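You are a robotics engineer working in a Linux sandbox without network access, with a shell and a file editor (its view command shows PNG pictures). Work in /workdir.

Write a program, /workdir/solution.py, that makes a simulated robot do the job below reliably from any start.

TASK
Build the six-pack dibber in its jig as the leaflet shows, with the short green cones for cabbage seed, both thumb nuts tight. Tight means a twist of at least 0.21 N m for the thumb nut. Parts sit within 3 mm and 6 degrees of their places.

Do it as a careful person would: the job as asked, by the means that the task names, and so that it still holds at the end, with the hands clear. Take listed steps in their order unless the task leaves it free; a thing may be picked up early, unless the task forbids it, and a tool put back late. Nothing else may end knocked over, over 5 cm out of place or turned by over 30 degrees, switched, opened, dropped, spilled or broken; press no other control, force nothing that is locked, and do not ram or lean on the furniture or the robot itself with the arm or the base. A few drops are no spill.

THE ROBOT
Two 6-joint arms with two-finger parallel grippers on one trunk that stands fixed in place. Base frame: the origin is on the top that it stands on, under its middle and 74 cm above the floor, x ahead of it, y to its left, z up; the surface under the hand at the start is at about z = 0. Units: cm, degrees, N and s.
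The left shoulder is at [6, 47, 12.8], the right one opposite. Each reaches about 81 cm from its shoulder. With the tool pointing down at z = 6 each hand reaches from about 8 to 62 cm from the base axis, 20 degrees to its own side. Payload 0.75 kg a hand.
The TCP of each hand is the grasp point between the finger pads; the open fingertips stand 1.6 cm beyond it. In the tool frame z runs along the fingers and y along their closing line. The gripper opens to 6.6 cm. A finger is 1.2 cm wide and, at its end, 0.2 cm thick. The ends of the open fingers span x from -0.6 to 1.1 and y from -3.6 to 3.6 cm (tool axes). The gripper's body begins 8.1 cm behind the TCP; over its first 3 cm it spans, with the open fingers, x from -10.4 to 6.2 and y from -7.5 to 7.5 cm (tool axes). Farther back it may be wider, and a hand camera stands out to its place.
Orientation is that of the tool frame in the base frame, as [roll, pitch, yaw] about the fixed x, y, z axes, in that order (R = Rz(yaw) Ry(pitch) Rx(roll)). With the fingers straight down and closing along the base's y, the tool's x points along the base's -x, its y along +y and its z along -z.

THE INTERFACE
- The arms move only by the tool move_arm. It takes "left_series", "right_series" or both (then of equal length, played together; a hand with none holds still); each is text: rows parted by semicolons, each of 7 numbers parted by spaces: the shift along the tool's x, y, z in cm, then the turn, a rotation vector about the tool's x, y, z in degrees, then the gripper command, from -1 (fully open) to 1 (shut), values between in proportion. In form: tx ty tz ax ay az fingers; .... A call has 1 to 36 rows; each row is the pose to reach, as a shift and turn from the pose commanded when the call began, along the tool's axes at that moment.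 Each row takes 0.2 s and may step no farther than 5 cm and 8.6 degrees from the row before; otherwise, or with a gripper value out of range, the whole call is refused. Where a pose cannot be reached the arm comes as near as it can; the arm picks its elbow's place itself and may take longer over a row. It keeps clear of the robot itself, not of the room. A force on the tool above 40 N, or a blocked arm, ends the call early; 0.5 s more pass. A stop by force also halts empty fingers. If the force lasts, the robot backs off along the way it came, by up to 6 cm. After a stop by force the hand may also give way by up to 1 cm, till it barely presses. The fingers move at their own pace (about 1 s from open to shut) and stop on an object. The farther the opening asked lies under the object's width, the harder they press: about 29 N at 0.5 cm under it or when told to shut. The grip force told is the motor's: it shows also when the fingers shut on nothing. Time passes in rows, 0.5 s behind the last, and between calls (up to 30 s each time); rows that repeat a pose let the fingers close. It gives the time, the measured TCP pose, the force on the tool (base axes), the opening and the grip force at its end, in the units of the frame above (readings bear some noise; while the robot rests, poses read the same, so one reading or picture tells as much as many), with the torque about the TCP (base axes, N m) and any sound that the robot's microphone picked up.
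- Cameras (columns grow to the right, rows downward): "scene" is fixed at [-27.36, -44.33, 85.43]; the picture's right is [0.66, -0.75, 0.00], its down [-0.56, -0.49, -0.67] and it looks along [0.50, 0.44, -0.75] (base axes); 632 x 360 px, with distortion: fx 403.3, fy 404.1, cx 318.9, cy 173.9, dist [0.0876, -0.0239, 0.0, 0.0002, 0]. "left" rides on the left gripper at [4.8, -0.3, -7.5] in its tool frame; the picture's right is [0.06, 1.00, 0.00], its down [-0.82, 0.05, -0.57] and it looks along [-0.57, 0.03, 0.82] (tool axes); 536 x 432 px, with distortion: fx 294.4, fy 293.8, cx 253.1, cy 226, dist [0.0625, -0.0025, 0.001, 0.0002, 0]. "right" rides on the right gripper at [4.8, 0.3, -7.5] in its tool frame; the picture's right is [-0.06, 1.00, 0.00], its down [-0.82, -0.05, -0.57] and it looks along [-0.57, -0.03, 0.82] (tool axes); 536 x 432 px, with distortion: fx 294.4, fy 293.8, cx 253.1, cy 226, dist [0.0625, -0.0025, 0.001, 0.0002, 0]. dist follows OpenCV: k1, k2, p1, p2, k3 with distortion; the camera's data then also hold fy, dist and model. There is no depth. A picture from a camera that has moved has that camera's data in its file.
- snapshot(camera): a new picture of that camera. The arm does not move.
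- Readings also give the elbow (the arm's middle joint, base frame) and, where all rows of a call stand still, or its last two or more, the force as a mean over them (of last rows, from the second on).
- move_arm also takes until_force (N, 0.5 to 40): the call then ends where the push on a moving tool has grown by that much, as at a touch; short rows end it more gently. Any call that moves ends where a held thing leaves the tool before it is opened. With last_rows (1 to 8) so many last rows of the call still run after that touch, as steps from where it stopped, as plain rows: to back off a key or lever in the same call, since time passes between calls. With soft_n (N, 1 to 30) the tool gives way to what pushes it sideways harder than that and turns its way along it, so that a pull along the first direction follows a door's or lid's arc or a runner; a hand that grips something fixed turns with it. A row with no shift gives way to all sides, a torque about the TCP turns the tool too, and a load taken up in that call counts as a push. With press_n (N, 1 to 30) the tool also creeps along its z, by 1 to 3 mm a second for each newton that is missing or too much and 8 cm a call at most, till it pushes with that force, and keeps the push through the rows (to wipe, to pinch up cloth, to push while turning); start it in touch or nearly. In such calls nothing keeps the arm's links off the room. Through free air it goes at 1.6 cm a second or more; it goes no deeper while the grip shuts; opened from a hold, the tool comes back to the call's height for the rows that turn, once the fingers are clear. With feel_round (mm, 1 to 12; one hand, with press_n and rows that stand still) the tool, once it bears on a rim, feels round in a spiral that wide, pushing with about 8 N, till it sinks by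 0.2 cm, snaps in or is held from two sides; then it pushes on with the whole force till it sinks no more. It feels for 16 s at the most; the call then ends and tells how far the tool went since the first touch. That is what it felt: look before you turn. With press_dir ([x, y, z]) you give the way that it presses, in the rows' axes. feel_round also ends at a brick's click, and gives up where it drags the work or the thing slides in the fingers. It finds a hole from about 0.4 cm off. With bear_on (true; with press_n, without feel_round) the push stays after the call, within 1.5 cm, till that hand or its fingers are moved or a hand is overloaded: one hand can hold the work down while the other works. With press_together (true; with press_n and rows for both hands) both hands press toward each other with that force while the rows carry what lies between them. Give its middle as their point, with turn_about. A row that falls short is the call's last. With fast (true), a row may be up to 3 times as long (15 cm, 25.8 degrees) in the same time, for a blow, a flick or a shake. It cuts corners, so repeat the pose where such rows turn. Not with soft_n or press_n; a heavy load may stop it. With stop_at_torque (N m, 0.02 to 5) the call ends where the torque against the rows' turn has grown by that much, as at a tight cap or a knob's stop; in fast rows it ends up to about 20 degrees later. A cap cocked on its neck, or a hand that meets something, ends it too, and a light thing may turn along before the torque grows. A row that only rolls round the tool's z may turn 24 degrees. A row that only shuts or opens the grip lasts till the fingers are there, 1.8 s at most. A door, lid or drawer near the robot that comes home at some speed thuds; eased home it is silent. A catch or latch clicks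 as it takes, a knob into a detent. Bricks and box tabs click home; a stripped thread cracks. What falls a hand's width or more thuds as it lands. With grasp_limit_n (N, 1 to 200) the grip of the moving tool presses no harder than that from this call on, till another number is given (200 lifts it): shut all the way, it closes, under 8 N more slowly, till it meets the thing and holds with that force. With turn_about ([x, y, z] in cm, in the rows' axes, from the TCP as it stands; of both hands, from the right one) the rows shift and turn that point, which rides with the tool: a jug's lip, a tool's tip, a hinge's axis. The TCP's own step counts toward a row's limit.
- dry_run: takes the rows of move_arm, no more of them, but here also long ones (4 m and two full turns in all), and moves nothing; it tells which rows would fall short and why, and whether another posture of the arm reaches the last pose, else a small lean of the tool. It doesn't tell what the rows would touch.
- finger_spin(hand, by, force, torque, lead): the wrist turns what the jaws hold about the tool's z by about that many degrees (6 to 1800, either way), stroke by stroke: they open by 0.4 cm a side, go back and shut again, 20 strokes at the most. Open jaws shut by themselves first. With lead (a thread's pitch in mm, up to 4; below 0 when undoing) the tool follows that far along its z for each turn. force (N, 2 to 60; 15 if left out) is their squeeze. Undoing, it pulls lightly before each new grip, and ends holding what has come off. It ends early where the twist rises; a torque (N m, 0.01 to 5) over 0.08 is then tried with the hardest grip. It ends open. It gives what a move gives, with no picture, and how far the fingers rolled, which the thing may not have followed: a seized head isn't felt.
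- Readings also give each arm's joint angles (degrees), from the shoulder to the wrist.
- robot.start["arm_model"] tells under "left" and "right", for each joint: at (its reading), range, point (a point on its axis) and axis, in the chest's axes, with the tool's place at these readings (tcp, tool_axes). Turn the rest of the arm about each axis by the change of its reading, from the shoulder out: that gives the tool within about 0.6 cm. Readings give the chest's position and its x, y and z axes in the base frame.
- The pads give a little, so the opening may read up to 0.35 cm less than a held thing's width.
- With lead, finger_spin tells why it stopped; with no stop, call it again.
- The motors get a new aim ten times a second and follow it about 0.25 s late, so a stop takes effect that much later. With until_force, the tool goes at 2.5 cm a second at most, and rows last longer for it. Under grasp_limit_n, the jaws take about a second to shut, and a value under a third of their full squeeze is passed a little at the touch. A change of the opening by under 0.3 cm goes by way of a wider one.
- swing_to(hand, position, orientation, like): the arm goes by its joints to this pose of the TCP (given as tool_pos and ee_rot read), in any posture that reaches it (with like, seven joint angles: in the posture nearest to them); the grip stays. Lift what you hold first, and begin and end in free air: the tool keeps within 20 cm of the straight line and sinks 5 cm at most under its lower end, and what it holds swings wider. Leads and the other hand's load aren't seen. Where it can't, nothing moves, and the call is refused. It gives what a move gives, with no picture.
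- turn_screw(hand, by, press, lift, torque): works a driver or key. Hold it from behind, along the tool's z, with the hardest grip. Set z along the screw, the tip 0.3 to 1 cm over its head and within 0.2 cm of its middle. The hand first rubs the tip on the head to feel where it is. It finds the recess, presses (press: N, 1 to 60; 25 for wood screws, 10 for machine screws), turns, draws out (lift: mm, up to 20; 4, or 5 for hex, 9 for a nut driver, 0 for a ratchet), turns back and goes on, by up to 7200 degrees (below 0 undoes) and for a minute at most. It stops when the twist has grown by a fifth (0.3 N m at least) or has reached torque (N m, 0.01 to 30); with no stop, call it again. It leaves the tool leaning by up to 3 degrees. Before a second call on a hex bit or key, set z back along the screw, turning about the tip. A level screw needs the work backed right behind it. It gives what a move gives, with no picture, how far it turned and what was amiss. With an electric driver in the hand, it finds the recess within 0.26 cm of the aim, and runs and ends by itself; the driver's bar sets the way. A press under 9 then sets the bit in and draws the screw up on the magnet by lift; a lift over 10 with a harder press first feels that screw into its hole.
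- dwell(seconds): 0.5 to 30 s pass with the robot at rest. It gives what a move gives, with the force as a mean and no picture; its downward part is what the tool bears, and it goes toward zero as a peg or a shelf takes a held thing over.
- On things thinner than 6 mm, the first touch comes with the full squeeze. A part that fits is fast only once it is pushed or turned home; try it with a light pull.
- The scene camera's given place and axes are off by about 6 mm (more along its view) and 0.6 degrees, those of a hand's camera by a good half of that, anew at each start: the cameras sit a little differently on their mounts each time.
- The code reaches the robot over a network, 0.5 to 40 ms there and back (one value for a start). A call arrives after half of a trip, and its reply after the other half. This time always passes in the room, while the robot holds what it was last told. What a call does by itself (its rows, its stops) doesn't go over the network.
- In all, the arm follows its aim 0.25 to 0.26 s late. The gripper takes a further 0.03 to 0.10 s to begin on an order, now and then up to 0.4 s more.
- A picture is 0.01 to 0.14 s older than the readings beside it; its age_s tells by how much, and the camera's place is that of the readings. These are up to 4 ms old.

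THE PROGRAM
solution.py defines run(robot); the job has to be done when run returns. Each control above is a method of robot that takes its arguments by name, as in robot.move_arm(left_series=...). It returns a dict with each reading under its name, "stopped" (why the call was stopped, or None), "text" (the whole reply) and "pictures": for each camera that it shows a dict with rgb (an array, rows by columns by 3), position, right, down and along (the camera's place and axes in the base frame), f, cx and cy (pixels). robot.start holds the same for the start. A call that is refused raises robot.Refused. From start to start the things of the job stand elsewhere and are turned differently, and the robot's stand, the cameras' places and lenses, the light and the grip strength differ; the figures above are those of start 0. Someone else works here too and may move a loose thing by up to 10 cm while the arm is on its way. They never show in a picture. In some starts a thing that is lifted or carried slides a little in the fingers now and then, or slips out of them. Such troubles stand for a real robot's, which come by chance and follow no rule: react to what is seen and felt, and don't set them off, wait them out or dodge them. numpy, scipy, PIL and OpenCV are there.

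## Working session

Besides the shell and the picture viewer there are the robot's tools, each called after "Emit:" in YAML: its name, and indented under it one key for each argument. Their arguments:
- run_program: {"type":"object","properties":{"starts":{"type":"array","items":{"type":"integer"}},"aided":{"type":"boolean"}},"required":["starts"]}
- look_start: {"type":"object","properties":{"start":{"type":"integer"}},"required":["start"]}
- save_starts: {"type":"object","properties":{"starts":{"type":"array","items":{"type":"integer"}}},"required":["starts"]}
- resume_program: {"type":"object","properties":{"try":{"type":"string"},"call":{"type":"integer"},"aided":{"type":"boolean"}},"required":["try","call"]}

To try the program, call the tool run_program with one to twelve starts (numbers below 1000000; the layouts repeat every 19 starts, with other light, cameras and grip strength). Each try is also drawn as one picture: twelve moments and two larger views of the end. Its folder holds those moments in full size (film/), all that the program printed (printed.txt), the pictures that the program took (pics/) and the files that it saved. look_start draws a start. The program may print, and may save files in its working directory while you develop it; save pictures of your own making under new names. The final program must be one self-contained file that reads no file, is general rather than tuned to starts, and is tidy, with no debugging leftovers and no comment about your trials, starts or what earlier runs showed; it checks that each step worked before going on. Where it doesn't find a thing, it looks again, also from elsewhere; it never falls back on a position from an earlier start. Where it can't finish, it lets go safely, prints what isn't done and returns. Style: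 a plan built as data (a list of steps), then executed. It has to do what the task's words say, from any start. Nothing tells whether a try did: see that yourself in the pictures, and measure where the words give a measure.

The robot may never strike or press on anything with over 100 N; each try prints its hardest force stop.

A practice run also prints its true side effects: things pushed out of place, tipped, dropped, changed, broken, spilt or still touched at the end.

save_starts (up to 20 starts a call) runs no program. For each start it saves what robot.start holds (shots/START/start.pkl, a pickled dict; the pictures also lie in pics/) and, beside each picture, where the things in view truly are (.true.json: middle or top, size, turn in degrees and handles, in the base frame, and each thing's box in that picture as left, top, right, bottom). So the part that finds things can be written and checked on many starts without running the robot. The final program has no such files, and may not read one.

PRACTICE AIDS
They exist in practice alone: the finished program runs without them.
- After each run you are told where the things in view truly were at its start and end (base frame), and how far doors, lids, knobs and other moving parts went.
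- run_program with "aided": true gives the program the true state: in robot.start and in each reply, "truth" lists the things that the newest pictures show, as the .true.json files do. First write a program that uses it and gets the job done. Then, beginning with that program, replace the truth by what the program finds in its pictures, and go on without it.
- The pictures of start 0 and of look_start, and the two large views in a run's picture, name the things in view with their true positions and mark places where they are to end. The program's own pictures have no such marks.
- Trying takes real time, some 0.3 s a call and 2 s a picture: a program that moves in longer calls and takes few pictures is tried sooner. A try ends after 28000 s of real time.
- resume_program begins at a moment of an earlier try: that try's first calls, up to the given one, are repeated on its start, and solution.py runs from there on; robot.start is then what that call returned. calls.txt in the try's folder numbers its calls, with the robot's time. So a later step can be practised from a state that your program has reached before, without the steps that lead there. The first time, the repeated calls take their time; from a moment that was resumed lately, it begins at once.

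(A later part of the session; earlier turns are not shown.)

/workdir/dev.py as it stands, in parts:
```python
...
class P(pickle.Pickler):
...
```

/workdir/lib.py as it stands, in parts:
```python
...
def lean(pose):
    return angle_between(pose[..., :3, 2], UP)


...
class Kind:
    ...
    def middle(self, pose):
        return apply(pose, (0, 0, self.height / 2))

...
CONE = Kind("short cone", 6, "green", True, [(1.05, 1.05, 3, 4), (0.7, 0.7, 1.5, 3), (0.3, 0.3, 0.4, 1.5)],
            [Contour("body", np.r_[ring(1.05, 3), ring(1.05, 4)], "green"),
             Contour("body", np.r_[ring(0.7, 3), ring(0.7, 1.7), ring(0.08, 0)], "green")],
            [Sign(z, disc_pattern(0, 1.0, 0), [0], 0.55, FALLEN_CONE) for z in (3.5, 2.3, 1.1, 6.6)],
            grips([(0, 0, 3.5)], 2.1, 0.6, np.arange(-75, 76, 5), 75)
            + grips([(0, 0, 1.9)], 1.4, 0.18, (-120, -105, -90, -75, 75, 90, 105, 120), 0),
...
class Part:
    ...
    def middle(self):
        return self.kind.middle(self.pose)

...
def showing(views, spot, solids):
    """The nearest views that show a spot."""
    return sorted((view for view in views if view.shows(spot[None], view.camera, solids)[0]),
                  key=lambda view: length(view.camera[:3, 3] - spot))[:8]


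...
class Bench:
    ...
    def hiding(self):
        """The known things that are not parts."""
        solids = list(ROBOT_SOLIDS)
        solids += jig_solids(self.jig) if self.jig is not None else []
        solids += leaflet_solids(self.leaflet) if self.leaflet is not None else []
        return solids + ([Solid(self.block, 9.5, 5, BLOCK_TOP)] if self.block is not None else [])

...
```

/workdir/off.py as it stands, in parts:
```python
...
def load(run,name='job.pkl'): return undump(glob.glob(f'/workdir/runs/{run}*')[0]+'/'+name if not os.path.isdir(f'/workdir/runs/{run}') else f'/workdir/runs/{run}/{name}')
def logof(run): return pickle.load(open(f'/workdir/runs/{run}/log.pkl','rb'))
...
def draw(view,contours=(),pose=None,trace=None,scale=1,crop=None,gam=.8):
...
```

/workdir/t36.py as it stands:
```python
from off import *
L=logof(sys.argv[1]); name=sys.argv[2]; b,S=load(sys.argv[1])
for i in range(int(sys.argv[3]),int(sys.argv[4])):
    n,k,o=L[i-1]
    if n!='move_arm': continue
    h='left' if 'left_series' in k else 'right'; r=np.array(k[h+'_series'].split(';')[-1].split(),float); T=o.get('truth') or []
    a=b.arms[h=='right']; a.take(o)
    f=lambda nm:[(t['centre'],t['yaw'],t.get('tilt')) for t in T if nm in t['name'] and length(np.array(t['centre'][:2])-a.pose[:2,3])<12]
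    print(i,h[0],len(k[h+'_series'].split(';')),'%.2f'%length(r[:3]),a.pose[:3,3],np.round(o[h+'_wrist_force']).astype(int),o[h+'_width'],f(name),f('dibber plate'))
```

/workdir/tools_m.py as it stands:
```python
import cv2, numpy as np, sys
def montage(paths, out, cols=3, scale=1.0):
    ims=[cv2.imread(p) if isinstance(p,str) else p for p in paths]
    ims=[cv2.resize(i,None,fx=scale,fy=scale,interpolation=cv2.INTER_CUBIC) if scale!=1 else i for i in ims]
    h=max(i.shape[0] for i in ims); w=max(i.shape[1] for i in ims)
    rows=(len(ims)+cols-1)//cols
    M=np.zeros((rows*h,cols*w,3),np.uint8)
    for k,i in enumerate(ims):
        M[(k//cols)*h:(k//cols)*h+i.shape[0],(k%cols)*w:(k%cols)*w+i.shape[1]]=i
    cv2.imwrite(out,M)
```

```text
Setback in 'lay the keeper plate on the cones': a keeper plate is not to be seen
  [498] parts leaflet True block [36.88 23.  ] [('spacer', 52.8, -6.5, 1.9, 0), ('spacer', 13.9, -24.0, 2.0, 0), ('handle', 40.0, -35.1, 1.0, 0), ('thumb ', 24.2, -11.2, 0.9, 0), ('thumb ', 48.5, 19.1, 0.9, 0)]
Setback in 'lay the keeper plate on the cones': a keeper plate is not to be seen
  [532] parts leaflet True block [36.88 23.  ] [('spacer', 52.8, -6.5, 1.9, 0), ('spacer', 13.9, -24.0, 2.0, 0), ('handle', 40.0, -35.1, 1.0, 0), ('thumb ', 24.2, -11.2, 0.9, 0), ('thumb ', 48.5, 19.1, 0.9, 0)]
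Setback in 'lay the keeper plate on the cones': a keeper plate is not to be seen
GAVE UP lay the keeper plate on the cones
calls 532 cpu 48

start 34: the program ran to its end; ended at 1496 s after 939 calls; force stops 0; side effects: none; picture: runs/024_start34/film.png
truly, at the start (base frame, cm): short cone middle [20.2, 40.1, 2.0], turned -115.0 degrees; short cone middle [39.1, 12.9, 2.0], turned 36.0 degrees; short cone middle [40.0, 35.7, 2.0], turned 146.0 degrees; short cone middle [18.6, 3.5, 2.0], turned -107.0 degrees; short cone middle [41.1, 6.8, 2.0], turned -128.0 degrees; short cone middle [38.6, 20.0, 2.0], turned 125.0 degrees; keeper plate middle [47.1, -29.6, 0.6], turned 122.0 degrees; dibber handle middle [28.2, -20.8, 1.0], turned 9.0 degrees; spacer middle [22.5, 5.2, 2.0], turned -161.0 degrees; spacer middle [20.7, 15.1, 2.0], turned 146.0 degrees; thumb nut middle [38.7, 27.1, 0.9], turned 132.0 degrees; thumb nut middle [15.7, -31.4, 0.9], turned 44.0 degrees; dibber plate middle [30.0, 5.0, 9.7], turned -90.0 degrees; long cone middle [25.6, 34.3, 4.1], turned -90.0 degrees; cone block middle [28.0, 32.0, 3.1], turned -90.0 degrees; long cone middle [30.4, 38.9, 4.1], turned -90.0 degrees
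truly, at the end (base frame, cm): short cone middle [32.2, 9.1, 4.7], turned -42.0 degrees; keeper plate middle [30.0, 5.1, 7.3], turned 89.0 degrees; dibber handle middle [30.0, 5.1, 12.9], turned 89.0 degrees; spacer middle [29.9, -2.4, 9.9], turned -66.0 degrees; spacer middle [30.1, 12.5, 9.9], turned -156.0 degrees; thumb nut middle [30.1, 12.4, 14.8], turned 146.0 degrees; thumb nut middle [29.9, -2.4, 14.8], turned 96.0 degrees; long cone middle [30.4, 38.9, 4.1], turned -90.0 degrees; long cone middle [25.6, 34.3, 4.1], turned -90.0 degrees; cone block middle [28.0, 32.0, 3.1], turned -90.0 degrees
turn 58 0.13 w 3.09 z 13.93 idle 0.02
  [714] move_arm: stopped in row 2 (left hand): the torque grew by the amount asked; the commanded pose is now the measured one []
  [727] turn 6 0.11 w 3.06 z 13.91 idle 0.03
  [731] turn 21 0.11 w 3.06 z 13.91 idle 0.03
  [732] move_arm: stopped in row 3 (left hand): the torque grew by the amount asked; the commanded pose is now the measured one []
  [747] turn 6 0.06 w 3.09 z 13.90 idle 0.04
  [751] turn 21 0.12 w 3.09 z 13.90 idle 0.04
  [752] move_arm: stopped in row 4 (left hand): the torque grew by the amount asked; the commanded pose is now the measured one []
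  [765] turn 6 0.13 w 3.06 z 13.90 idle 0.01
  [769] turn 21 0.17 w 3.06 z 13.90 idle 0.01
  [773] turn 26 0.15 w 3.06 z 13.90 idle 0.01
  [777] turn 31 0.14 w 3.06 z 13.90 idle 0.01
  [781] turn 36 0.17 w 3.06 z 13.90 idle 0.01
  [785] turn 41 0.17 w 3.06 z 13.90 idle 0.01
  [789] turn 46 0.18 w 3.06 z 13.90 idle 0.01
[791] thumb nut [29.64 12.7  14.8 ] 0 left tilt 0 cost 315.0 seat 1 
   before 0.68 [-0.08  0.01 -0.    0.    0.    0.  ]
   before 0.77 [-0.    0.01 -0.    0.    0.    0.  ]
  [806] turn 6 0.18 w 3.03 z 13.90 idle -0.01
  [810] turn 14 0.21 w 3.03 z 13.90 idle -0.01
  [814] turn 26 0.18 w 3.03 z 13.90 idle -0.01
  [818] turn 42 0.24 w 3.03 z 13.90 idle -0.01
  [822] turn 52 0.26 w 3.03 z 13.90 idle -0.01
  [826] turn 65 0.26 w 3.03 z 13.90 idle -0.01
  [830] turn 77 0.28 w 3.03 z 13.90 idle -0.01
  [841] turn 6 0.23 w 3.09 z 13.90 idle 0.03
  [845] turn 14 0.24 w 3.09 z 13.90 idle 0.03
  [849] turn 26 0.32 w 3.09 z 13.90 idle 0.03
  [853] turn 33 0.32 w 3.09 z 13.90 idle 0.03
  [857] turn 40 0.35 w 3.09 z 13.90 idle 0.03
  [861] turn 45 0.34 w 3.09 z 13.90 idle 0.03
  [865] turn 50 0.34 w 3.09 z 13.90 idle 0.03
  [869] turn 56 0.36 w 3.09 z 13.90 idle 0.03
  [873] turn 61 0.33 w 3.09 z 13.90 idle 0.03
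  [877] turn 66 0.38 w 3.09 z 13.90 idle 0.03
  [889] turn 6 0.37 w 3.09 z 13.90 idle -0.00
  [893] turn 11 0.38 w 3.09 z 13.90 idle -0.00
  [897] turn 16 0.43 w 3.09 z 13.90 idle -0.00
[899] thumb nut [29.33 -2.15 14.8 ] 0 right tilt 0 cost 330.0 seat 0 
   before 0.79 [ 0.06  0.04 -0.    0.    0.    0.  ]
   before 0.8 [-0.   -0.04 -0.    0.    0.    0.  ]
  [917] turn 6 0.59 w 3.06 z 13.90 idle -0.00
[919] thumb nut [29.64 12.61 14.8 ] 0 left tilt 0 cost 315.0 seat 1 
   before 0.72 [ 0.03 -0.04 -0.    0.    0.    0.  ]
   before 0.79 [-0.03  0.03 -0.    0.    0.    0.  ]
  [935] turn 6 0.44 w 2.99 z 13.90 idle -0.05
DONE
calls 939 cpu 42

start 35: the program ran to its end; ended at 1672 s after 1124 calls; force stops 0; side effects: none; picture: runs/024_start35/film.png
truly, at the start (base frame, cm): short cone middle [24.9, 26.0, 2.0], turned 4.0 degrees; short cone middle [31.7, -3.1, 2.0], turned -154.0 degrees; short cone middle [47.8, 3.5, 2.0], turned -7.0 degrees; short cone middle [32.9, 2.4, 2.0], turned -159.0 degrees; short cone middle [46.5, 35.5, 2.0], turned -14.0 degrees; short cone middle [51.0, 11.9, 2.0], turned -176.0 degrees; keeper plate middle [23.8, -24.0, 0.6], turned 42.0 degrees; dibber handle middle [38.0, -31.3, 1.0], turned 105.0 degrees; spacer middle [41.2, -15.9, 2.0], turned -138.0 degrees; spacer middle [52.8, 3.7, 2.0], turned 94.0 degrees; thumb nut middle [51.2, -13.0, 0.9], turned -76.0 degrees; thumb nut middle [18.7, 0.8, 0.9], turned -71.0 degrees; dibber plate middle [40.0, 5.0, 9.7], turned -90.0 degrees; long cone middle [35.6, 34.3, 4.1], turned -90.0 degrees; cone block middle [38.0, 32.0, 3.1], turned -90.0 degrees; long cone middle [40.4, 38.9, 4.1], turned -90.0 degrees
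truly, at the end (base frame, cm): short cone middle [42.0, 9.0, 4.7], turned 78.0 degrees; keeper plate middle [40.0, 5.0, 7.3], turned -91.0 degrees; dibber handle middle [40.1, 5.1, 12.9], turned 89.0 degrees; spacer middle [39.9, -2.4, 9.9], turned -126.0 degrees; spacer middle [40.1, 12.4, 9.9], turned 87.0 degrees; thumb nut middle [39.9, -2.4, 14.8], turned -79.0 degrees; thumb nut middle [40.1, 12.4, 14.8], turned -155.0 degrees; long cone middle [40.4, 38.9, 4.1], turned -90.0 degrees; long cone middle [35.6, 34.3, 4.1], turned -90.0 degrees; cone block middle [38.0, 32.0, 3.1], turned -90.0 degrees
14.06 idle -0.03
  [886] turn 53 0.28 w 3.07 z 14.06 idle -0.03
  [890] turn 64 0.27 w 3.07 z 14.06 idle -0.03
  [894] turn 75 0.27 w 3.07 z 14.06 idle -0.03
  [904] turn 6 0.23 w 3.02 z 14.04 idle -0.01
  [908] turn 14 0.24 w 3.02 z 14.04 idle -0.01
  [912] turn 26 0.27 w 3.02 z 14.04 idle -0.01
  [916] turn 38 0.30 w 3.02 z 14.04 idle -0.01
  [920] turn 47 0.31 w 3.02 z 14.04 idle -0.01
  [924] turn 55 0.30 w 3.02 z 14.04 idle -0.01
  [928] turn 63 0.30 w 3.02 z 14.04 idle -0.01
  [932] turn 72 0.32 w 3.02 z 14.04 idle -0.01
  [947] turn 6 0.08 w 3.04 z 14.01 idle 0.01
  [951] turn 21 0.32 w 2.99 z 14.01 idle 0.01
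  [955] turn 28 0.31 w 2.99 z 14.01 idle 0.01
  [959] turn 35 0.32 w 2.99 z 14.01 idle 0.01
  [963] turn 42 0.34 w 2.99 z 14.01 idle 0.01
  [967] turn 48 0.33 w 3.02 z 14.01 idle 0.01
  [971] turn 53 0.37 w 3.02 z 14.01 idle 0.01
  [975] turn 58 0.36 w 3.02 z 14.01 idle 0.01
  [979] turn 63 0.37 w 3.02 z 14.01 idle 0.01
  [983] turn 68 0.35 w 3.02 z 14.01 idle 0.01
  [987] turn 73 0.36 w 3.02 z 14.01 idle 0.01
  [991] turn 78 0.37 w 3.02 z 14.01 idle 0.01
  [995] turn 83 0.36 w 3.02 z 14.01 idle 0.01
  [1006] turn 6 0.19 w 3.09 z 13.98 idle 0.01
  [1010] turn 14 0.07 w 3.04 z 13.98 idle 0.01
  [1014] turn 26 0.33 w 3.02 z 13.98 idle 0.01
  [1018] turn 32 0.27 w 3.04 z 13.98 idle 0.01
  [1022] turn 39 0.12 w 3.07 z 13.98 idle 0.01
  [1026] turn 46 0.04 w 3.09 z 13.98 idle 0.01
  [1030] turn 52 -0.09 w 3.04 z 13.98 idle 0.01
  [1034] turn 59 0.09 w 2.99 z 13.98 idle 0.01
  [1038] turn 66 0.37 w 3.02 z 13.98 idle 0.01
  [1048] turn 6 0.37 w 3.02 z 13.96 idle -0.03
  [1052] turn 11 0.44 w 3.02 z 13.96 idle -0.03
[1054] thumb nut [40.2  -2.48 14.8 ] 0 right tilt -13 cost 135.0 seat 0 
   before 0.7 [ 0.07  0.1  -0.    0.    0.    0.  ]
   before 0.76 [-0.04  0.07 -0.    0.    0.    0.  ]
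  [1069] turn 6 0.35 w 3.02 z 13.90 idle -0.01
  [1073] turn 13 0.42 w 3.04 z 13.90 idle -0.01
  [1077] turn 18 0.30 w 3.07 z 13.90 idle -0.01
  [1081] turn 23 0.25 w 3.09 z 13.90 idle -0.01
  [1085] turn 28 0.13 w 3.07 z 13.90 idle -0.01
  [1089] turn 33 0.20 w 3.02 z 13.90 idle -0.01
  [1093] turn 38 0.44 w 3.02 z 13.90 idle -0.01
[1095] thumb nut [40.34 12.32 14.86] 0 left tilt 0 cost 330.0 seat 1 
   before 0.67 [-0.02  0.03 -0.    0.    0.    0.  ]
   before 0.86 [-0.06 -0.01 -0.    0.    0.    0.  ]
  [1112] turn 6 0.15 w 3.02 z 13.96 idle 0.02
  [1116] turn 21 0.38 w 3.02 z 13.96 idle 0.02
  [1120] turn 26 0.41 w 3.02 z 13.96 idle 0.02
DONE
calls 1124 cpu 36

start 36: the program ran to its end; ended at 1051 s after 527 calls; force stops 0; side effects: none; picture: runs/024_start36/film.png
truly, at the start (base frame, cm): short cone middle [30.3, 34.2, 2.0], turned -91.0 degrees; short cone middle [30.6, -3.5, 2.0], turned -127.0 degrees; short cone middle [51.6, 19.2, 2.0], turned 35.0 degrees; short cone middle [32.0, 4.6, 2.0], turned 31.0 degrees; short cone middle [46.2, 25.4, 2.0], turned -132.0 degrees; keeper plate middle [16.8, -27.3, 0.6], turned -37.0 degrees; dibber handle middle [19.5, -2.5, 1.0], turned 45.0 degrees; spacer middle [54.3, -21.0, 2.0], turned -119.0 degrees; spacer middle [30.2, -25.6, 2.0], turned -137.0 degrees; thumb nut middle [29.8, -17.7, 0.9], turned 169.0 degrees; thumb nut middle [50.4, 10.6, 0.9], turned -112.0 degrees; dibber plate middle [40.0, 5.0, 9.7], turned -90.0 degrees; long cone middle [35.6, 34.3, 4.1], turned -90.0 degrees; cone block middle [38.0, 32.0, 3.1], turned -90.0 degrees; long cone middle [40.4, 38.9, 4.1], turned -90.0 degrees; leaflet middle [68.7, -0.9, 13.3], turned -88.0 degrees
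truly, at the end (base frame, cm): short cone middle [42.2, 9.2, 4.7], turned 15.0 degrees; short cone middle [42.1, 5.0, 4.7], turned -174.0 degrees; short cone middle [38.0, 0.9, 4.7], turned -37.0 degrees; short cone middle [38.1, 5.1, 4.7], turned -13.0 degrees; short cone middle [42.1, 0.9, 4.7], turned -46.0 degrees; short cone middle [38.0, 9.1, 4.7], turned -77.0 degrees; keeper plate middle [40.2, 5.1, 14.1], turned 90.0 degrees; dibber handle middle [19.5, -2.5, 1.0], turned 45.0 degrees; spacer middle [54.3, -21.0, 2.0], turned -119.0 degrees; spacer middle [30.2, -25.6, 2.0], turned -137.0 degrees; thumb nut middle [29.8, -17.7, 0.9], turned 169.0 degrees; thumb nut middle [50.4, 10.6, 0.9], turned -112.0 degrees; long cone middle [40.4, 38.9, 4.1], turned -90.0 degrees; long cone middle [35.6, 34.3, 4.1], turned -90.0 degrees; cone block middle [38.0, 32.0, 3.1], turned -90.0 degrees; dibber plate middle [40.1, 5.0, 9.7], turned -90.0 degrees
0), ('handle', 19.6, -2.3, 1.0, 0), ('thumb ', 30.1, -17.4, 0.8, 0), ('thumb ', 50.4, 11.1, 0.9, 0)]
  [281] parts leaflet True block [37.72 32.34] [('spacer', 30.4, -25.3, 1.9, 0), ('spacer', 54.5, -20.5, 1.9, 0), ('handle', 19.6, -2.3, 1.0, 0), ('thumb ', 30.1, -17.4, 0.8, 0), ('thumb ', 50.4, 11.1, 0.9, 0)]
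Setback in 'lay the keeper plate on the cones': the keeper plate is not in its place
  [316] parts leaflet True block [37.72 32.34] [('spacer', 30.4, -25.3, 1.9, 0), ('spacer', 54.5, -20.5, 1.9, 0), ('handle', 19.6, -2.3, 1.0, 0), ('thumb ', 30.1, -17.4, 0.8, 0), ('thumb ', 50.4, 11.1, 0.9, 0)]
Setback in 'lay the keeper plate on the cones': a keeper plate is not to be seen
  [352] parts leaflet True block [37.72 32.34] [('spacer', 30.4, -25.3, 1.9, 0), ('spacer', 54.5, -20.5, 1.9, 0), ('handle', 19.6, -2.3, 1.0, 0), ('thumb ', 30.1, -17.4, 0.8, 0), ('thumb ', 50.4, 11.1, 0.9, 0)]
Setback in 'lay the keeper plate on the cones': a keeper plate is not to be seen
  [386] parts leaflet True block [37.72 32.34] [('spacer', 30.4, -25.3, 1.9, 0), ('spacer', 54.5, -20.5, 1.9, 0), ('handle', 19.6, -2.3, 1.0, 0), ('thumb ', 30.1, -17.4, 0.8, 0), ('thumb ', 50.4, 11.1, 0.9, 0)]
Setback in 'lay the keeper plate on the cones': a keeper plate is not to be seen
  [420] parts leaflet True block [37.72 32.34] [('spacer', 30.4, -25.3, 1.9, 0), ('spacer', 54.5, -20.5, 1.9, 0), ('handle', 19.6, -2.3, 1.0, 0), ('thumb ', 30.1, -17.4, 0.8, 0), ('thumb ', 50.4, 11.1, 0.9, 0)]
Setback in 'lay the keeper plate on the cones': a keeper plate is not to be seen
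  [456] parts leaflet True block [37.72 32.34] [('spacer', 30.4, -25.3, 1.9, 0), ('spacer', 54.5, -20.5, 1.9, 0), ('handle', 19.6, -2.3, 1.0, 0), ('thumb ', 30.1, -17.4, 0.8, 0), ('thumb ', 50.4, 11.1, 0.9, 0)]
Setback in 'lay the keeper plate on the cones': a keeper plate is not to be seen
  [492] parts leaflet True block [37.72 32.34] [('spacer', 30.4, -25.3, 1.9, 0), ('spacer', 54.5, -20.5, 1.9, 0), ('handle', 19.6, -2.3, 1.0, 0), ('thumb ', 30.1, -17.4, 0.8, 0), ('thumb ', 50.4, 11.1, 0.9, 0)]
Setback in 'lay the keeper plate on the cones': a keeper plate is not to be seen
  [527] parts leaflet True block [37.72 32.34] [('spacer', 30.4, -25.3, 1.9, 0), ('spacer', 54.5, -20.5, 1.9, 0), ('handle', 19.6, -2.3, 1.0, 0), ('thumb ', 30.1, -17.4, 0.8, 0), ('thumb ', 50.4, 11.1, 0.9, 0)]
Setback in 'lay the keeper plate on the cones': a keeper plate is not to be seen
GAVE UP lay the keeper plate on the cones
calls 527 cpu 47

start 37: the program ran to its end; ended at 387 s after 212 calls; force stops 0; side effects: none; picture: runs/024_start37/film.png
truly, at the start (base frame, cm): short cone middle [29.8, 28.0, 2.0], turned 144.0 degrees; short cone middle [51.0, 30.4, 2.0], turned -160.0 degrees; short cone middle [38.6, 18.1, 2.0], turned -75.0 degrees; short cone middle [45.9, 29.6, 2.0], turned 112.0 degrees; short cone middle [38.4, 46.6, 2.0], turned 173.0 degrees; short cone middle [27.3, 34.8, 2.0], turned -155.0 degrees; keeper plate middle [31.6, -31.9, 0.6], turned 118.0 degrees; dibber handle middle [46.1, -32.2, 1.0], turned 112.0 degrees; spacer middle [27.4, 3.0, 2.0], turned -29.0 degrees; spacer middle [16.5, -4.3, 2.0], turned -27.0 degrees; thumb nut middle [26.1, 9.1, 0.9], turned -34.0 degrees; thumb nut middle [30.5, -12.5, 0.9], turned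 1.0 degrees; long cone middle [33.9, 33.4, 4.1], turned -88.0 degrees; dibber plate middle [40.0, 5.0, 9.7], turned -90.0 degrees; cone block middle [36.4, 31.2, 3.1], turned -88.0 degrees; long cone middle [38.6, 38.2, 4.1], turned -88.0 degrees
truly, at the end (base frame, cm): short cone middle [42.0, 1.0, 4.7], turned 51.0 degrees; short cone middle [37.9, 9.2, 4.7], turned -133.0 degrees; short cone middle [37.9, 5.1, 4.7], turned 9.0 degrees; short cone middle [37.8, 1.1, 4.7], turned 106.0 degrees; short cone middle [41.9, 5.1, 4.7], turned 157.0 degrees; keeper plate middle [31.6, -31.9, 0.6], turned 118.0 degrees; dibber handle middle [46.1, -32.2, 1.0], turned 112.0 degrees; spacer middle [27.4, 3.0, 2.0], turned -29.0 degrees; spacer middle [16.5, -4.3, 2.0], turned -27.0 degrees; thumb nut middle [26.1, 9.1, 0.9], turned -34.0 degrees; thumb nut middle [30.5, -12.5, 0.9], turned 1.0 degrees; dibber plate middle [39.9, 5.1, 9.7], turned -90.0 degrees; leaflet middle [66.9, 11.7, 13.3], turned -91.0 degrees; cone block middle [36.4, 31.2, 3.1], turned -88.0 degrees; long cone middle [33.9, 33.4, 4.1], turned -88.0 degrees; long cone middle [38.6, 38.2, 4.1], turned -88.0 degrees
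   0.    0.    0.  ]
   before 1.0 [-0.02 -0.01  0.    0.    0.    0.  ]
   held 0.97 [ 0.07 -0.02  0.   -0.   -0.   -0.  ]
   held 0.92 [ 0.01 -0.01  0.   -0.   -0.   -0.  ]
   held 0.91 [-0.    0.01  0.   -0.    0.    0.  ]
  [155] down 2.2 lag -0.03
  [156] down 0.4 lag -0.08
   placed 1.0 [ 0.1   0.08 -0.19 -0.12  0.08 -0.  ]
[159] short cone [51.38 30.14  1.93] 0 left tilt -5 cost 0.1 seat 5 
   before 1.0 [-0.05 -0.03  0.    0.    0.    0.  ]
   before 1.0 [-0.03 -0.    0.    0.    0.    0.  ]
   held 0.94 [-0.    0.07 -0.   -0.   -0.    0.  ]
   held 0.94 [ 0.04 -0.02  0.    0.    0.    0.  ]
   held 0.88 [-0.03  0.05 -0.    0.   -0.    0.  ]
  [176] down 2.2 lag 0.05
  [177] down 0.4 lag -0.02
   placed 1.0 [ 0.12 -0.01 -0.11  0.01  0.14  0.  ]
[180] short cone [30.18 27.95  1.91] 0 left tilt -20 cost 0.7 seat 1 
   before 1.0 [ 0.02 -0.07  0.    0.    0.    0.  ]
   before 1.0 [ 0.02 -0.01  0.    0.    0.    0.  ]
   held 1.0 [ 0.01  0.04 -0.    0.   -0.    0.  ]
   held 0.96 [ 0.01 -0.01  0.   -0.   -0.    0.  ]
   held 0.96 [-0.01  0.    0.    0.   -0.   -0.  ]
  [208] down 2.2 lag 0.06
  [209] down 0.4 lag 0.23
   placed 0.94 [ 0.    0.05 -0.25 -0.16 -0.08 -0.  ]
[212] short cone [39.05 17.98  1.9 ] 77 left tilt -75 cost inf seat 2 
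Traceback (most recent call last):
  File "solution.py", line 1631, in run
    if not carry_out(tap, b, PLAN[STEP]):
           ~~~~~~~~~^^^^^^^^^^^^^^^^^^^^
  File "solution.py", line 1540, in carry_out
    step.action(bench, *step.arguments)
    ~~~~~~~~~~~^^^^^^^^^^^^^^^^^^^^^^^^
  File "solution.py", line 1489, in fit_all
    bench.search(carry.part, carry.part.middle)
    ~~~~~~~~~~~~^^^^^^^^^^^^^^^^^^^^^^^^^^^^^^^
  File "solution.py", line 1156, in search
    self.review(views)
    ~~~~~~~~~~~^^^^^^^
  File "solution.py", line 1135, in review
    self.block = find_block(views, self.hiding(), self.jig, known)
                 ~~~~~~~~~~^^^^^^^^^^^^^^^^^^^^^^^^^^^^^^^^^^^^^^^
  File "solution.py", line 640, in find_block
    if known is not None and fit(views, BLOCK_CONTOURS, known, (0.1, 0.1, 0, 0, 0, 1), solids)[1] > 0.3:
                             ~~~^^^^^^^^^^^^^^^^^^^^^^^^^^^^^^^^^^^^^^^^^^^^^^^^^^^^^^^^^^^^^^
  File "solution.py", line 362, in fit
    x = solve(errors, x, traces, 0.2 * reach)
  File "solution.py", line 342, in solve
    share = np.concatenate([np.full(len(t.points), min(1, 25 / max(len(t.points), 1))) for t in traces])
ValueError: need at least one array to concatenate
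calls 212 cpu 56
```

```bash
cd /workdir && for s in 26 29 30 31 36; do echo == $s; grep -A12 "keeper plate \[" runs/024_start$s/printed.txt | cut -c1-110 | grep -v "before\|parts" | head -12; done; for s in 24 25 27 34 35; do echo == $s; grep -A70 "keeper plate \[" runs/024_start$s/printed.txt | grep "down\|cost" | awk '{ if ($0 ~ /cost/) printf "\n%s %s:", $1,$2; else printf " %s/%s", $3,$5}' ; echo; done
```

```text
== 26
[223] keeper plate [ 16.62 -29.43   0.63] 0 right tilt 0 cost 0.0 seat 0 
  [226] plate 1.00 187 [-0.08 -0.04  0.    0.    0.    0.12]
   held 0.95 [-0.07  0.11 -0.   -0.   -0.    0.11]
   held 0.8 [ 0.    0.    0.    0.    0.   -0.17]
   held 0.83 [-0.02  0.01  0.    0.    0.    0.11]
   held 0.62 [-0.24 -0.01 -0.   -0.    0.    0.22]
   slid 1.0 [ 0.23 -0.04 -0.15 -0.06  1.05  0.13]
  [251] down 7.1 lag 0.91
   held 1.0 [ 0.02  0.   -0.    0.   -0.    0.02]
   held 0.92 [-0.01 -0.    0.   -0.    0.    0.  ]
  [264] down 7.1 lag -0.19
== 29
[281] keeper plate [ 23.31 -34.42   0.53] 0 right tilt 5 cost 0.8 seat 0 
  [284] plate 1.00 191 [-0.03 -0.1   0.    0.    0.    0.16]
   held 1.0 [-0.02 -0.09  0.   -0.   -0.    0.16]
   held 1.0 [-0.   -0.    0.    0.    0.   -0.02]
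   held 0.61 [-0.35 -0.07  0.   -0.    0.   -0.13]
   slid 1.0 [ 0.05 -0.01 -0.3  -0.13 -0.16 -0.17]
   held 1.0 [-0.1  -0.    0.    0.   -0.   -0.01]
  [303] down 7.1 lag 1.03
   held 0.99 [-0.01 -0.    0.   -0.    0.    0.  ]
   held 0.98 [ 0. -0.  0.  0. -0.  0.]
  [312] down 7.1 lag 0.25
== 30
[258] keeper plate [ 44.76 -35.23   0.57] 0 right tilt 5 cost 0.3 seat 0 
  [260] plate 1.00 180 [-0.04 -0.07  0.    0.    0.    0.02]
   held 0.96 [ 0.01 -0.    0.   -0.    0.    0.1 ]
   held 0.95 [ 0.    0.01 -0.    0.    0.   -0.01]
   held 0.8 [-0.02 -0.01  0.   -0.   -0.    0.  ]
   held 0.74 [-0.01  0.   -0.   -0.   -0.    0.03]
  [280] down 7.1 lag 0.12
  [281] down 4.8 lag 2.22
   placed 0.0 [ 0.  0.  0.  0.  0. -0.]
  [284] the keeper plate is not in its place
   placed 0.11 [ 0.07 -0.05  0.02  0.15  3.1  -0.51]
== 31
[234] keeper plate [ 31.81 -29.36   0.57] 0 right tilt 5 cost 0.7 seat 0 
  [237] plate 1.00 185 [ 0.04 -0.08  0.    0.    0.    0.02]
  [239] the keeper plate is not where it was
Setback in 'lay the keeper plate on the cones': the keeper plate is not where it was
[252] keeper plate [ 26.79 -29.51   0.6 ] 0 right tilt 5 cost 0.5 seat 0 
  [254] plate 1.00 183 [-0.03 -0.02  0.    0.    0.   -0.03]
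   held 0.87 [ 0.05  0.08 -0.    0.   -0.   -0.5 ]
   held 0.75 [ 0.01  0.01 -0.    0.   -0.   -0.  ]
   held 0.82 [-0.    0.    0.    0.   -0.   -0.08]
   held 0.79 [ 0.   -0.    0.   -0.   -0.   -0.06]
  [272] down 7.1 lag -0.11
  [273] down 4.8 lag 1.37
== 36
[195] keeper plate [ 17.13 -27.16   0.56] 0 right tilt 25 cost 4.7 seat 0 
  [198] plate 1.00 204 [-0.05 -0.03  0.    0.    0.    0.19]
   held 1.0 [ 0.01  0.02  0.    0.   -0.   -0.71]
   held 0.92 [-0.   -0.    0.   -0.   -0.    0.01]
   held 0.91 [ 0.    0.02  0.    0.    0.   -0.22]
   held 1.0 [ 0.   -0.02 -0.    0.    0.    0.14]
  [229] down 7.1 lag -0.25
  [230] down 4.8 lag 2.33
   placed 0.28 [ 0.    0.45  0.08 -0.14  0.01 -0.08]
  [233] the keeper plate is not in its place
   placed 0.11 [ 0.05 -0.05 -0.01  0.02 -0.26  0.07]
== 24

[215] keeper: 7.1/-0.20 4.8/1.28
[245] spacer: 5.9/0.88 5.9/-0.10 4.0/0.61 2.1/-0.05 0.2/0.17
[282] spacer: 5.9/-0.31 4.0/0.02 2.1/0.14 0.2/0.11
[308] handle: 1.9/0.96 1.9/0.95 1.9/1.51 1.9/0.18 0.2/0.53
[367] thumb:
== 25

[220] keeper: 7.1/0.93 7.1/0.05 4.8/0.14 2.5/0.14 0.2/0.14
[264] spacer: 5.9/-0.14 4.0/-0.08 2.1/0.00 0.2/-0.01
[292] spacer: 5.9/0.98 5.9/0.07 4.0/0.29 2.1/0.12 0.2/0.06
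[332] handle: 1.9/0.02 0.2/0.88
[356] thumb: -0.3/0.48
[382] thumb:
== 27

[232] keeper: 7.1/-0.13 4.8/0.52 2.5/0.06 0.2/-0.00
[259] spacer: 5.9/0.05 4.0/0.11 2.1/0.08 0.2/-0.03
[284] spacer: 5.9/-0.30 4.0/1.59
[317] handle: 1.9/0.07 0.2/0.34
[340] thumb: -0.3/0.20
[365] thumb: -0.3/0.27
[392] thumb:
== 34

[202] keeper: 7.1/-0.16 4.8/-0.13 2.5/0.24 0.2/0.18
[242] spacer: 5.9/0.96 5.9/0.94 5.9/-0.06 4.0/0.04 2.1/0.01 0.2/0.06
[291] spacer: 5.9/0.04 4.0/1.44
[314] handle: 1.9/0.01 0.2/0.78
[347] thumb: -0.3/0.40
[373] thumb:
== 35

[219] keeper: 7.1/0.28 4.8/-0.07 2.5/-0.21 0.2/0.16
[251] spacer: 5.9/0.63 5.9/0.04 4.0/-0.21 2.1/0.05 0.2/0.02
[289] spacer: 5.9/0.16 4.0/0.20 2.1/0.05 0.2/0.29
[328] handle: 1.9/0.33 0.2/-0.11
[359] thumb: -0.3/0.28
[391] thumb:
```

```bash
cd /workdir && cat sh.py; python3 - <<'E'
from off import *
ims=[]
for r,c in (('024_start30',280),('024_start30',284),('024_start36',229),('024_start36',233),('024_start31',272),('024_start31',276)):
    b,S=load(r); s=[s for s in S if s[0] in('held','placed') and s[6]==c][0]
    ims.append(draw(s[1]))
cv2.imwrite('v.png',np.vstack([np.hstack(ims[0::2]),np.hstack(ims[1::2])]))
E
python3 t36.py 024_start30 keeper 274 285 | cut -c1-200; python3 t36.py 024_start31 keeper 268 277| cut -c1-200;  python3 t36.py 024_start36 keeper 225 234| cut -c1-200
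```

```text
# sh.py run:call[:tag] ...  -> montage of logged fits (first shot at/after that call)
from off import *
ims=[]; cache={}
crop=int(os.environ.get('CROP',150)); scale=float(os.environ.get('SCALE',2))
for a in sys.argv[1:]:
    r,c,*t=a.split(':'); 
    if r not in cache: cache[r]=load(r)
    b,S=cache[r]
    s=[s for s in S if s[0]!='review' and s[6]>=int(c) and (not t or s[0]==t[0])][0]
    tag,v,k,pose,share,guess,n=s
    im=draw(v,KINDS[k].contours if k>=0 else PLATE_CONTOURS,pose,scale=scale,crop=crop); cv2.putText(im,'%s %d %s %.2f'%(r[-7:],n,tag,share),(4,14),0,.45,(0,255,255),1); ims.append(im)
n=int(os.environ.get('COLS',4)); ims+=[0*ims[0]]*(-len(ims)%n)
cv2.imwrite('v.png',np.vstack([np.hstack(ims[i:i+n]) for i in range(0,len(ims),n)]))
275 r 3 0.74 [35.21 -9.92 17.04] [ 8 10  0] 5.54 [([35.2, -10.0, 15.8], 90.0, 0)] [([35.1, -10.0, 9.7], -90.0, 0)]
276 r 3 0.60 [35.16 -9.83 17.34] [ 5  7 -2] 5.54 [([35.1, -9.9, 16.1], 90.0, 0)] [([35.1, -10.0, 9.7], -90.0, 0)]
277 r 3 1.25 [35.19 -9.84 17.35] [4 6 3] 5.54 [([35.2, -9.9, 16.1], 90.0, 0)] [([35.1, -10.0, 9.7], -90.0, 0)]
278 r 3 0.18 [35.16 -9.84 17.28] [-3 -4 -2] 5.54 [([35.1, -10.0, 16.1], 90.0, 0)] [([35.1, -10.0, 9.7], -90.0, 0)]
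279 r 7 2.07 [35.12 -9.85 15.72] [0 1 3] 5.54 [([35.1, -9.9, 14.5], 90.0, 0)] [([35.1, -10.0, 9.7], -90.0, 0)]
281 r 8 2.29 [35.12 -9.83 15.3 ] [-2  0 28] 5.54 [([35.1, -9.9, 14.1], 90.0, 1)] [([35.1, -10.0, 9.7], -90.0, 0)]
282 r 2 0.00 [35.15 -9.77 13.49] [1 1 4] 6.59 [([35.1, -9.9, 14.1], 90.0, 0)] [([35.1, -10.0, 9.7], -90.0, 0)]
283 r 14 11.60 [34.95 -9.78 24.55] [ -7 -11  -7] 6.59 [([35.1, -9.9, 14.1], 90.0, 0)] [([35.1, -10.0, 9.7], -90.0, 0)]
268 r 3 0.66 [39.91 -5.04 17.38] [-4 -6 -3] 5.53 [([40.2, -4.8, 16.2], -90.0, 0)] [([40.1, -5.0, 9.7], -90.0, 0)]
269 r 3 0.78 [39.84 -5.12 16.77] [14 14  3] 5.53 [([40.2, -4.9, 15.6], -90.0, 1)] [([40.1, -5.0, 9.7], -90.0, 0)]
270 r 3 0.64 [39.77 -5.14 17.18] [-1  1 -6] 5.53 [([40.1, -4.9, 16.0], -90.0, 0)] [([40.1, -5.0, 9.7], -90.0, 0)]
271 r 7 2.08 [39.8  -5.08 15.41] [14 16  2] 5.53 [([40.1, -4.9, 14.2], -90.0, 0)] [([40.1, -5.0, 9.7], -90.0, 0)]
273 r 8 2.32 [39.82 -5.21 14.43] [7 6 6] 5.53 [([40.2, -5.0, 13.3], -90.0, 6)] [([40.1, -5.0, 9.7], -90.0, 0)]
274 r 2 0.00 [39.81 -5.19 14.24] [7 7 4] 6.61 [([40.2, -5.0, 13.3], -90.0, 6)] [([40.1, -5.0, 9.7], -90.0, 0)]
275 r 14 12.65 [38.56 -6.6  25.68] [9 9 4] 6.61 [([40.2, -5.0, 13.3], -90.0, 6)] [([40.1, -5.0, 9.7], -90.0, 0)]
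225 r 3 1.55 [40.25  2.73 17.46] [ 8 11  1] 5.52 [([40.2, 5.1, 16.3], 90.0, 0)] [([40.0, 4.9, 9.7], -90.0, 0)]
226 r 3 0.47 [40.03  2.39 16.74] [15 18  3] 5.52 [([40.0, 4.8, 15.5], 90.0, 1)] [([40.0, 4.9, 9.7], -90.0, 0)]
227 r 3 0.78 [40.15  2.56 17.54] [-11 -12  -6] 5.52 [([40.1, 5.0, 16.3], 90.0, 0)] [([40.0, 4.9, 9.7], -90.0, 0)]
228 r 7 0.80 [40.08  2.6  15.37] [15 16  2] 5.52 [([40.1, 5.1, 14.1], 91.0, 0)] [([40.1, 5.0, 9.7], -90.0, 0)]
230 r 8 2.30 [40.18  2.64 15.28] [ 7  8 11] 5.52 [([40.2, 5.1, 14.1], 90.0, 1)] [([40.1, 5.0, 9.7], -90.0, 0)]
231 r 2 0.00 [40.17  2.6  14.65] [5 5 4] 6.59 [([40.2, 5.1, 14.1], 90.0, 0)] [([40.1, 5.0, 9.7], -90.0, 0)]
232 r 14 12.95 [38.73  0.9  26.  ] [10 12  2] 6.59 [([40.2, 5.1, 14.1], 90.0, 0)] [([40.1, 5.0, 9.7], -90.0, 0)]
```

View /workdir/v.png

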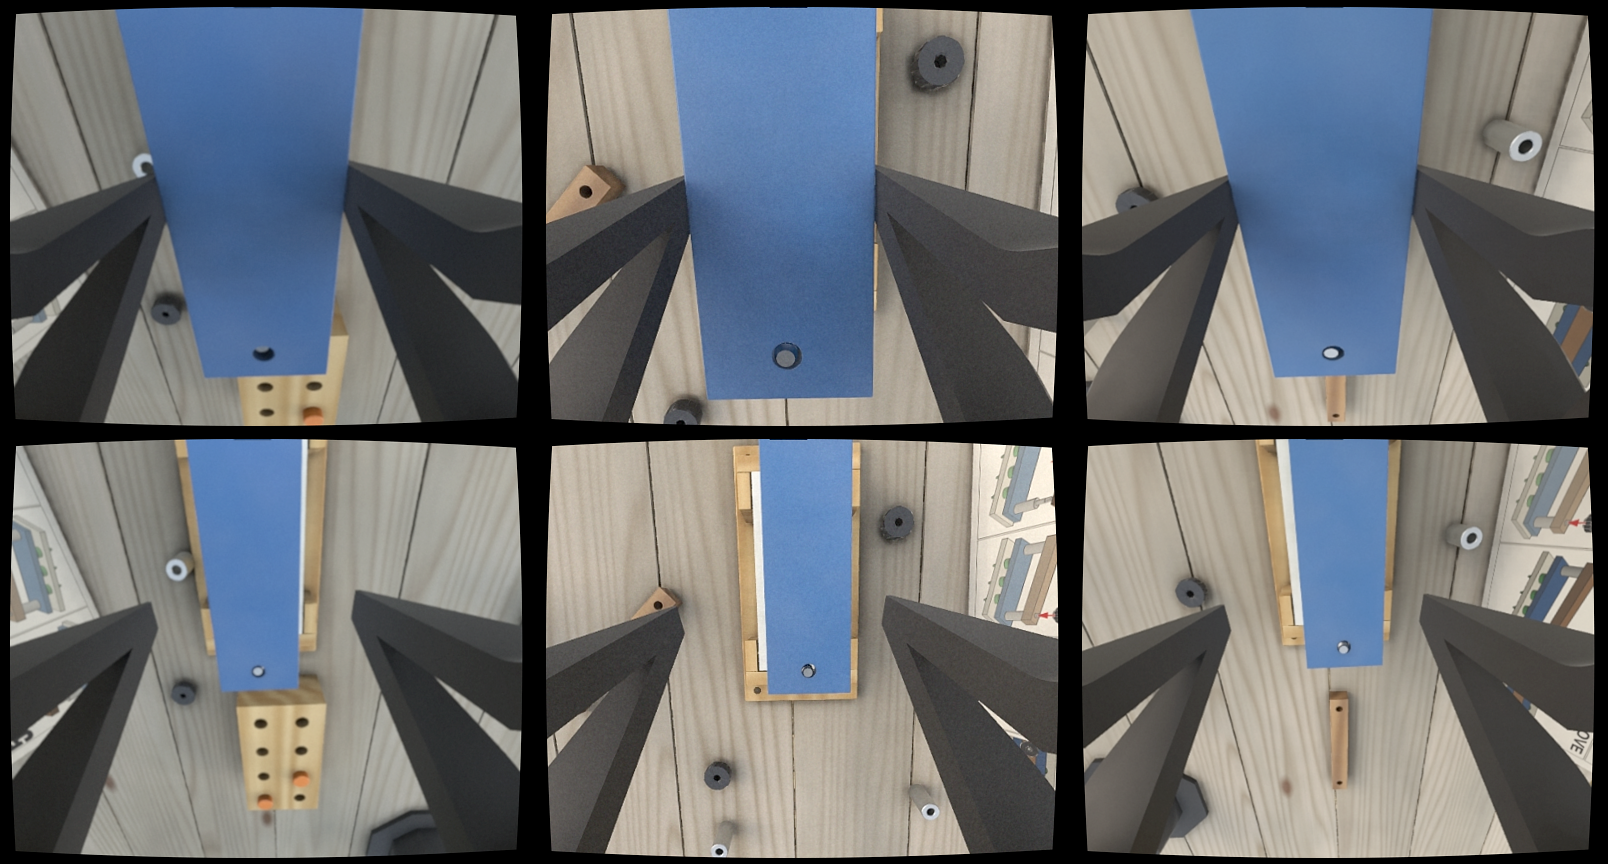

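```bash
cd /workdir && for s in 28 37; do echo == $s; grep "parts\|Setback\|short cone \[" runs/024_start$s/printed.txt | cut -c1-330; done; python3 - <<'E'
from off import *
ims=[]
for r in ('024_start28','024_start37'):
    b,S=load(r); L=logof(r)
    seen={}
    for i,(n,k,o) in enumerate(L,1):
        for t in o.get('truth') or []:
            if 'short' in t['name'] and t['centre'][2]<3: seen.setdefault((tuple(t['centre']),t.get('tilt')),i)
    print(r,seen)
    p=b.parts; V=[s for s in S if s[0]=='review'][-1]; P=[x for x in V[2] if x[0]==0 and lean(x[1])>1][0]
    near=showing(V[1],CONE.middle(P[1]),b.hiding()); print(len(near))
    row=[draw(v,CONE.contours,P[1],scale=3,crop=100) for v in near[:7]]; row+=[0*row[0]]*(7-len(row)); ims.append(np.hstack(row))
cv2.imwrite('v.png',np.vstack(ims))
E
```

```text
== 28
  [69] parts leaflet True block [38.22 24.  ] [('short ', 26.0, 12.3, 2.0, 0), ('short ', 47.8, 29.0, 1.9, 0), ('short ', 35.1, 9.9, 1.9, 0), ('short ', 27.5, 23.7, 1.9, 0), ('short ', 51.4, 17.1, 1.9, 0), ('short ', 36.1, 34.7, 2.0, 0), ('keeper', 21.5, -16.3, 0.6, 0), ('spacer', 40.4, -32.0, 1.9, 0), ('spacer', 48.4, -1.3, 1.9
[69] short cone [25.98 12.3   1.96] 0 right tilt -20 cost 0.4 seat 2 
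[100] short cone [27.53 23.72  1.94] 0 left tilt -25 cost 0.8 seat 3 
[131] short cone [47.78 28.96  1.9 ] 0 left tilt -25 cost 0.8 seat 5 
  [146] parts leaflet True block [38.22 24.  ] [('short ', 35.1, 9.9, 1.9, 0), ('short ', 51.4, 17.1, 1.9, 0), ('short ', 36.1, 34.7, 2.0, 0), ('keeper', 21.5, -16.3, 0.6, 0), ('spacer', 40.4, -32.0, 1.9, 0), ('spacer', 48.4, -1.3, 1.9, 0), ('handle', 28.9, -41.2, 0.9, 0), ('thumb ', 43.0, -23.4, 0.8, 0), ('thumb ', 50.2, -20.7,
Setback in 'set the six short green cones in the plate': the short cone is not where it was
[146] short cone [35.06  9.85  1.95] 0 left tilt -25 cost 0.8 seat 5 
[168] short cone [36.09 34.66  2.  ] 0 left tilt -30 cost 1.2 seat 4 
[195] short cone [51.39 17.14  1.89] 0 left tilt -35 cost 1.9 seat 1 
[224] short cone [45.11 20.71  0.79] 77 left tilt -75 cost inf seat 0 
== 37
  [71] parts leaflet True block [36.68 31.  ] [('short ', 51.4, 30.1, 1.9, 0), ('short ', 27.7, 34.7, 1.9, 0), ('short ', 46.3, 29.4, 1.9, 0), ('short ', 30.2, 28.0, 1.9, 0), ('short ', 38.9, 46.4, 1.9, 0), ('short ', 39.1, 18.0, 1.9, 77), ('keeper', 31.6, -32.0, 0.6, 0), ('spacer', 27.6, 3.0, 2.0, 0), ('spacer', 16.7, -4.3, 2.0
[71] short cone [46.29 29.41  1.9 ] 0 left tilt 0 cost 0.0 seat 3 
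[99] short cone [27.7  34.73  1.91] 0 left tilt -5 cost 0.0 seat 0 
[130] short cone [38.88 46.41  1.93] 0 left tilt -5 cost 0.0 seat 4 
[159] short cone [51.38 30.14  1.93] 0 left tilt -5 cost 0.1 seat 5 
[180] short cone [30.18 27.95  1.91] 0 left tilt -20 cost 0.7 seat 1 
[212] short cone [39.05 17.98  1.9 ] 77 left tilt -75 cost inf seat 2 
024_start28 {((35.1, 10.3, 2.0), 0): 1, ((47.8, 29.4, 2.0), 0): 1, ((51.4, 17.6, 2.0), 0): 1, ((26.0, 12.7, 2.0), 0): 1, ((27.5, 24.1, 2.0), 0): 1, ((36.1, 35.1, 2.0), 0): 1, ((26.1, 12.7, 2.0), 0): 82, ((27.4, 24.1, 2.0), 1): 110, ((45.2, 21.5, 1.0), 75): 132, ((45.2, 21.4, 0.8), 71): 133, ((45.2, 21.2, 0.8), 76): 134, ((36.2, 35.0, 2.0), 1): 175}
5
024_start37 {((29.8, 28.0, 2.0), 0): 1, ((51.0, 30.4, 2.0), 0): 1, ((38.6, 18.1, 2.0), 76): 1, ((45.9, 29.6, 2.0), 0): 1, ((38.4, 46.6, 2.0), 0): 1, ((27.3, 34.8, 2.0), 0): 1, ((45.9, 29.7, 2.0), 1): 80, ((38.4, 46.7, 2.0), 2): 141, ((29.8, 28.1, 2.0), 0): 191}
8
```

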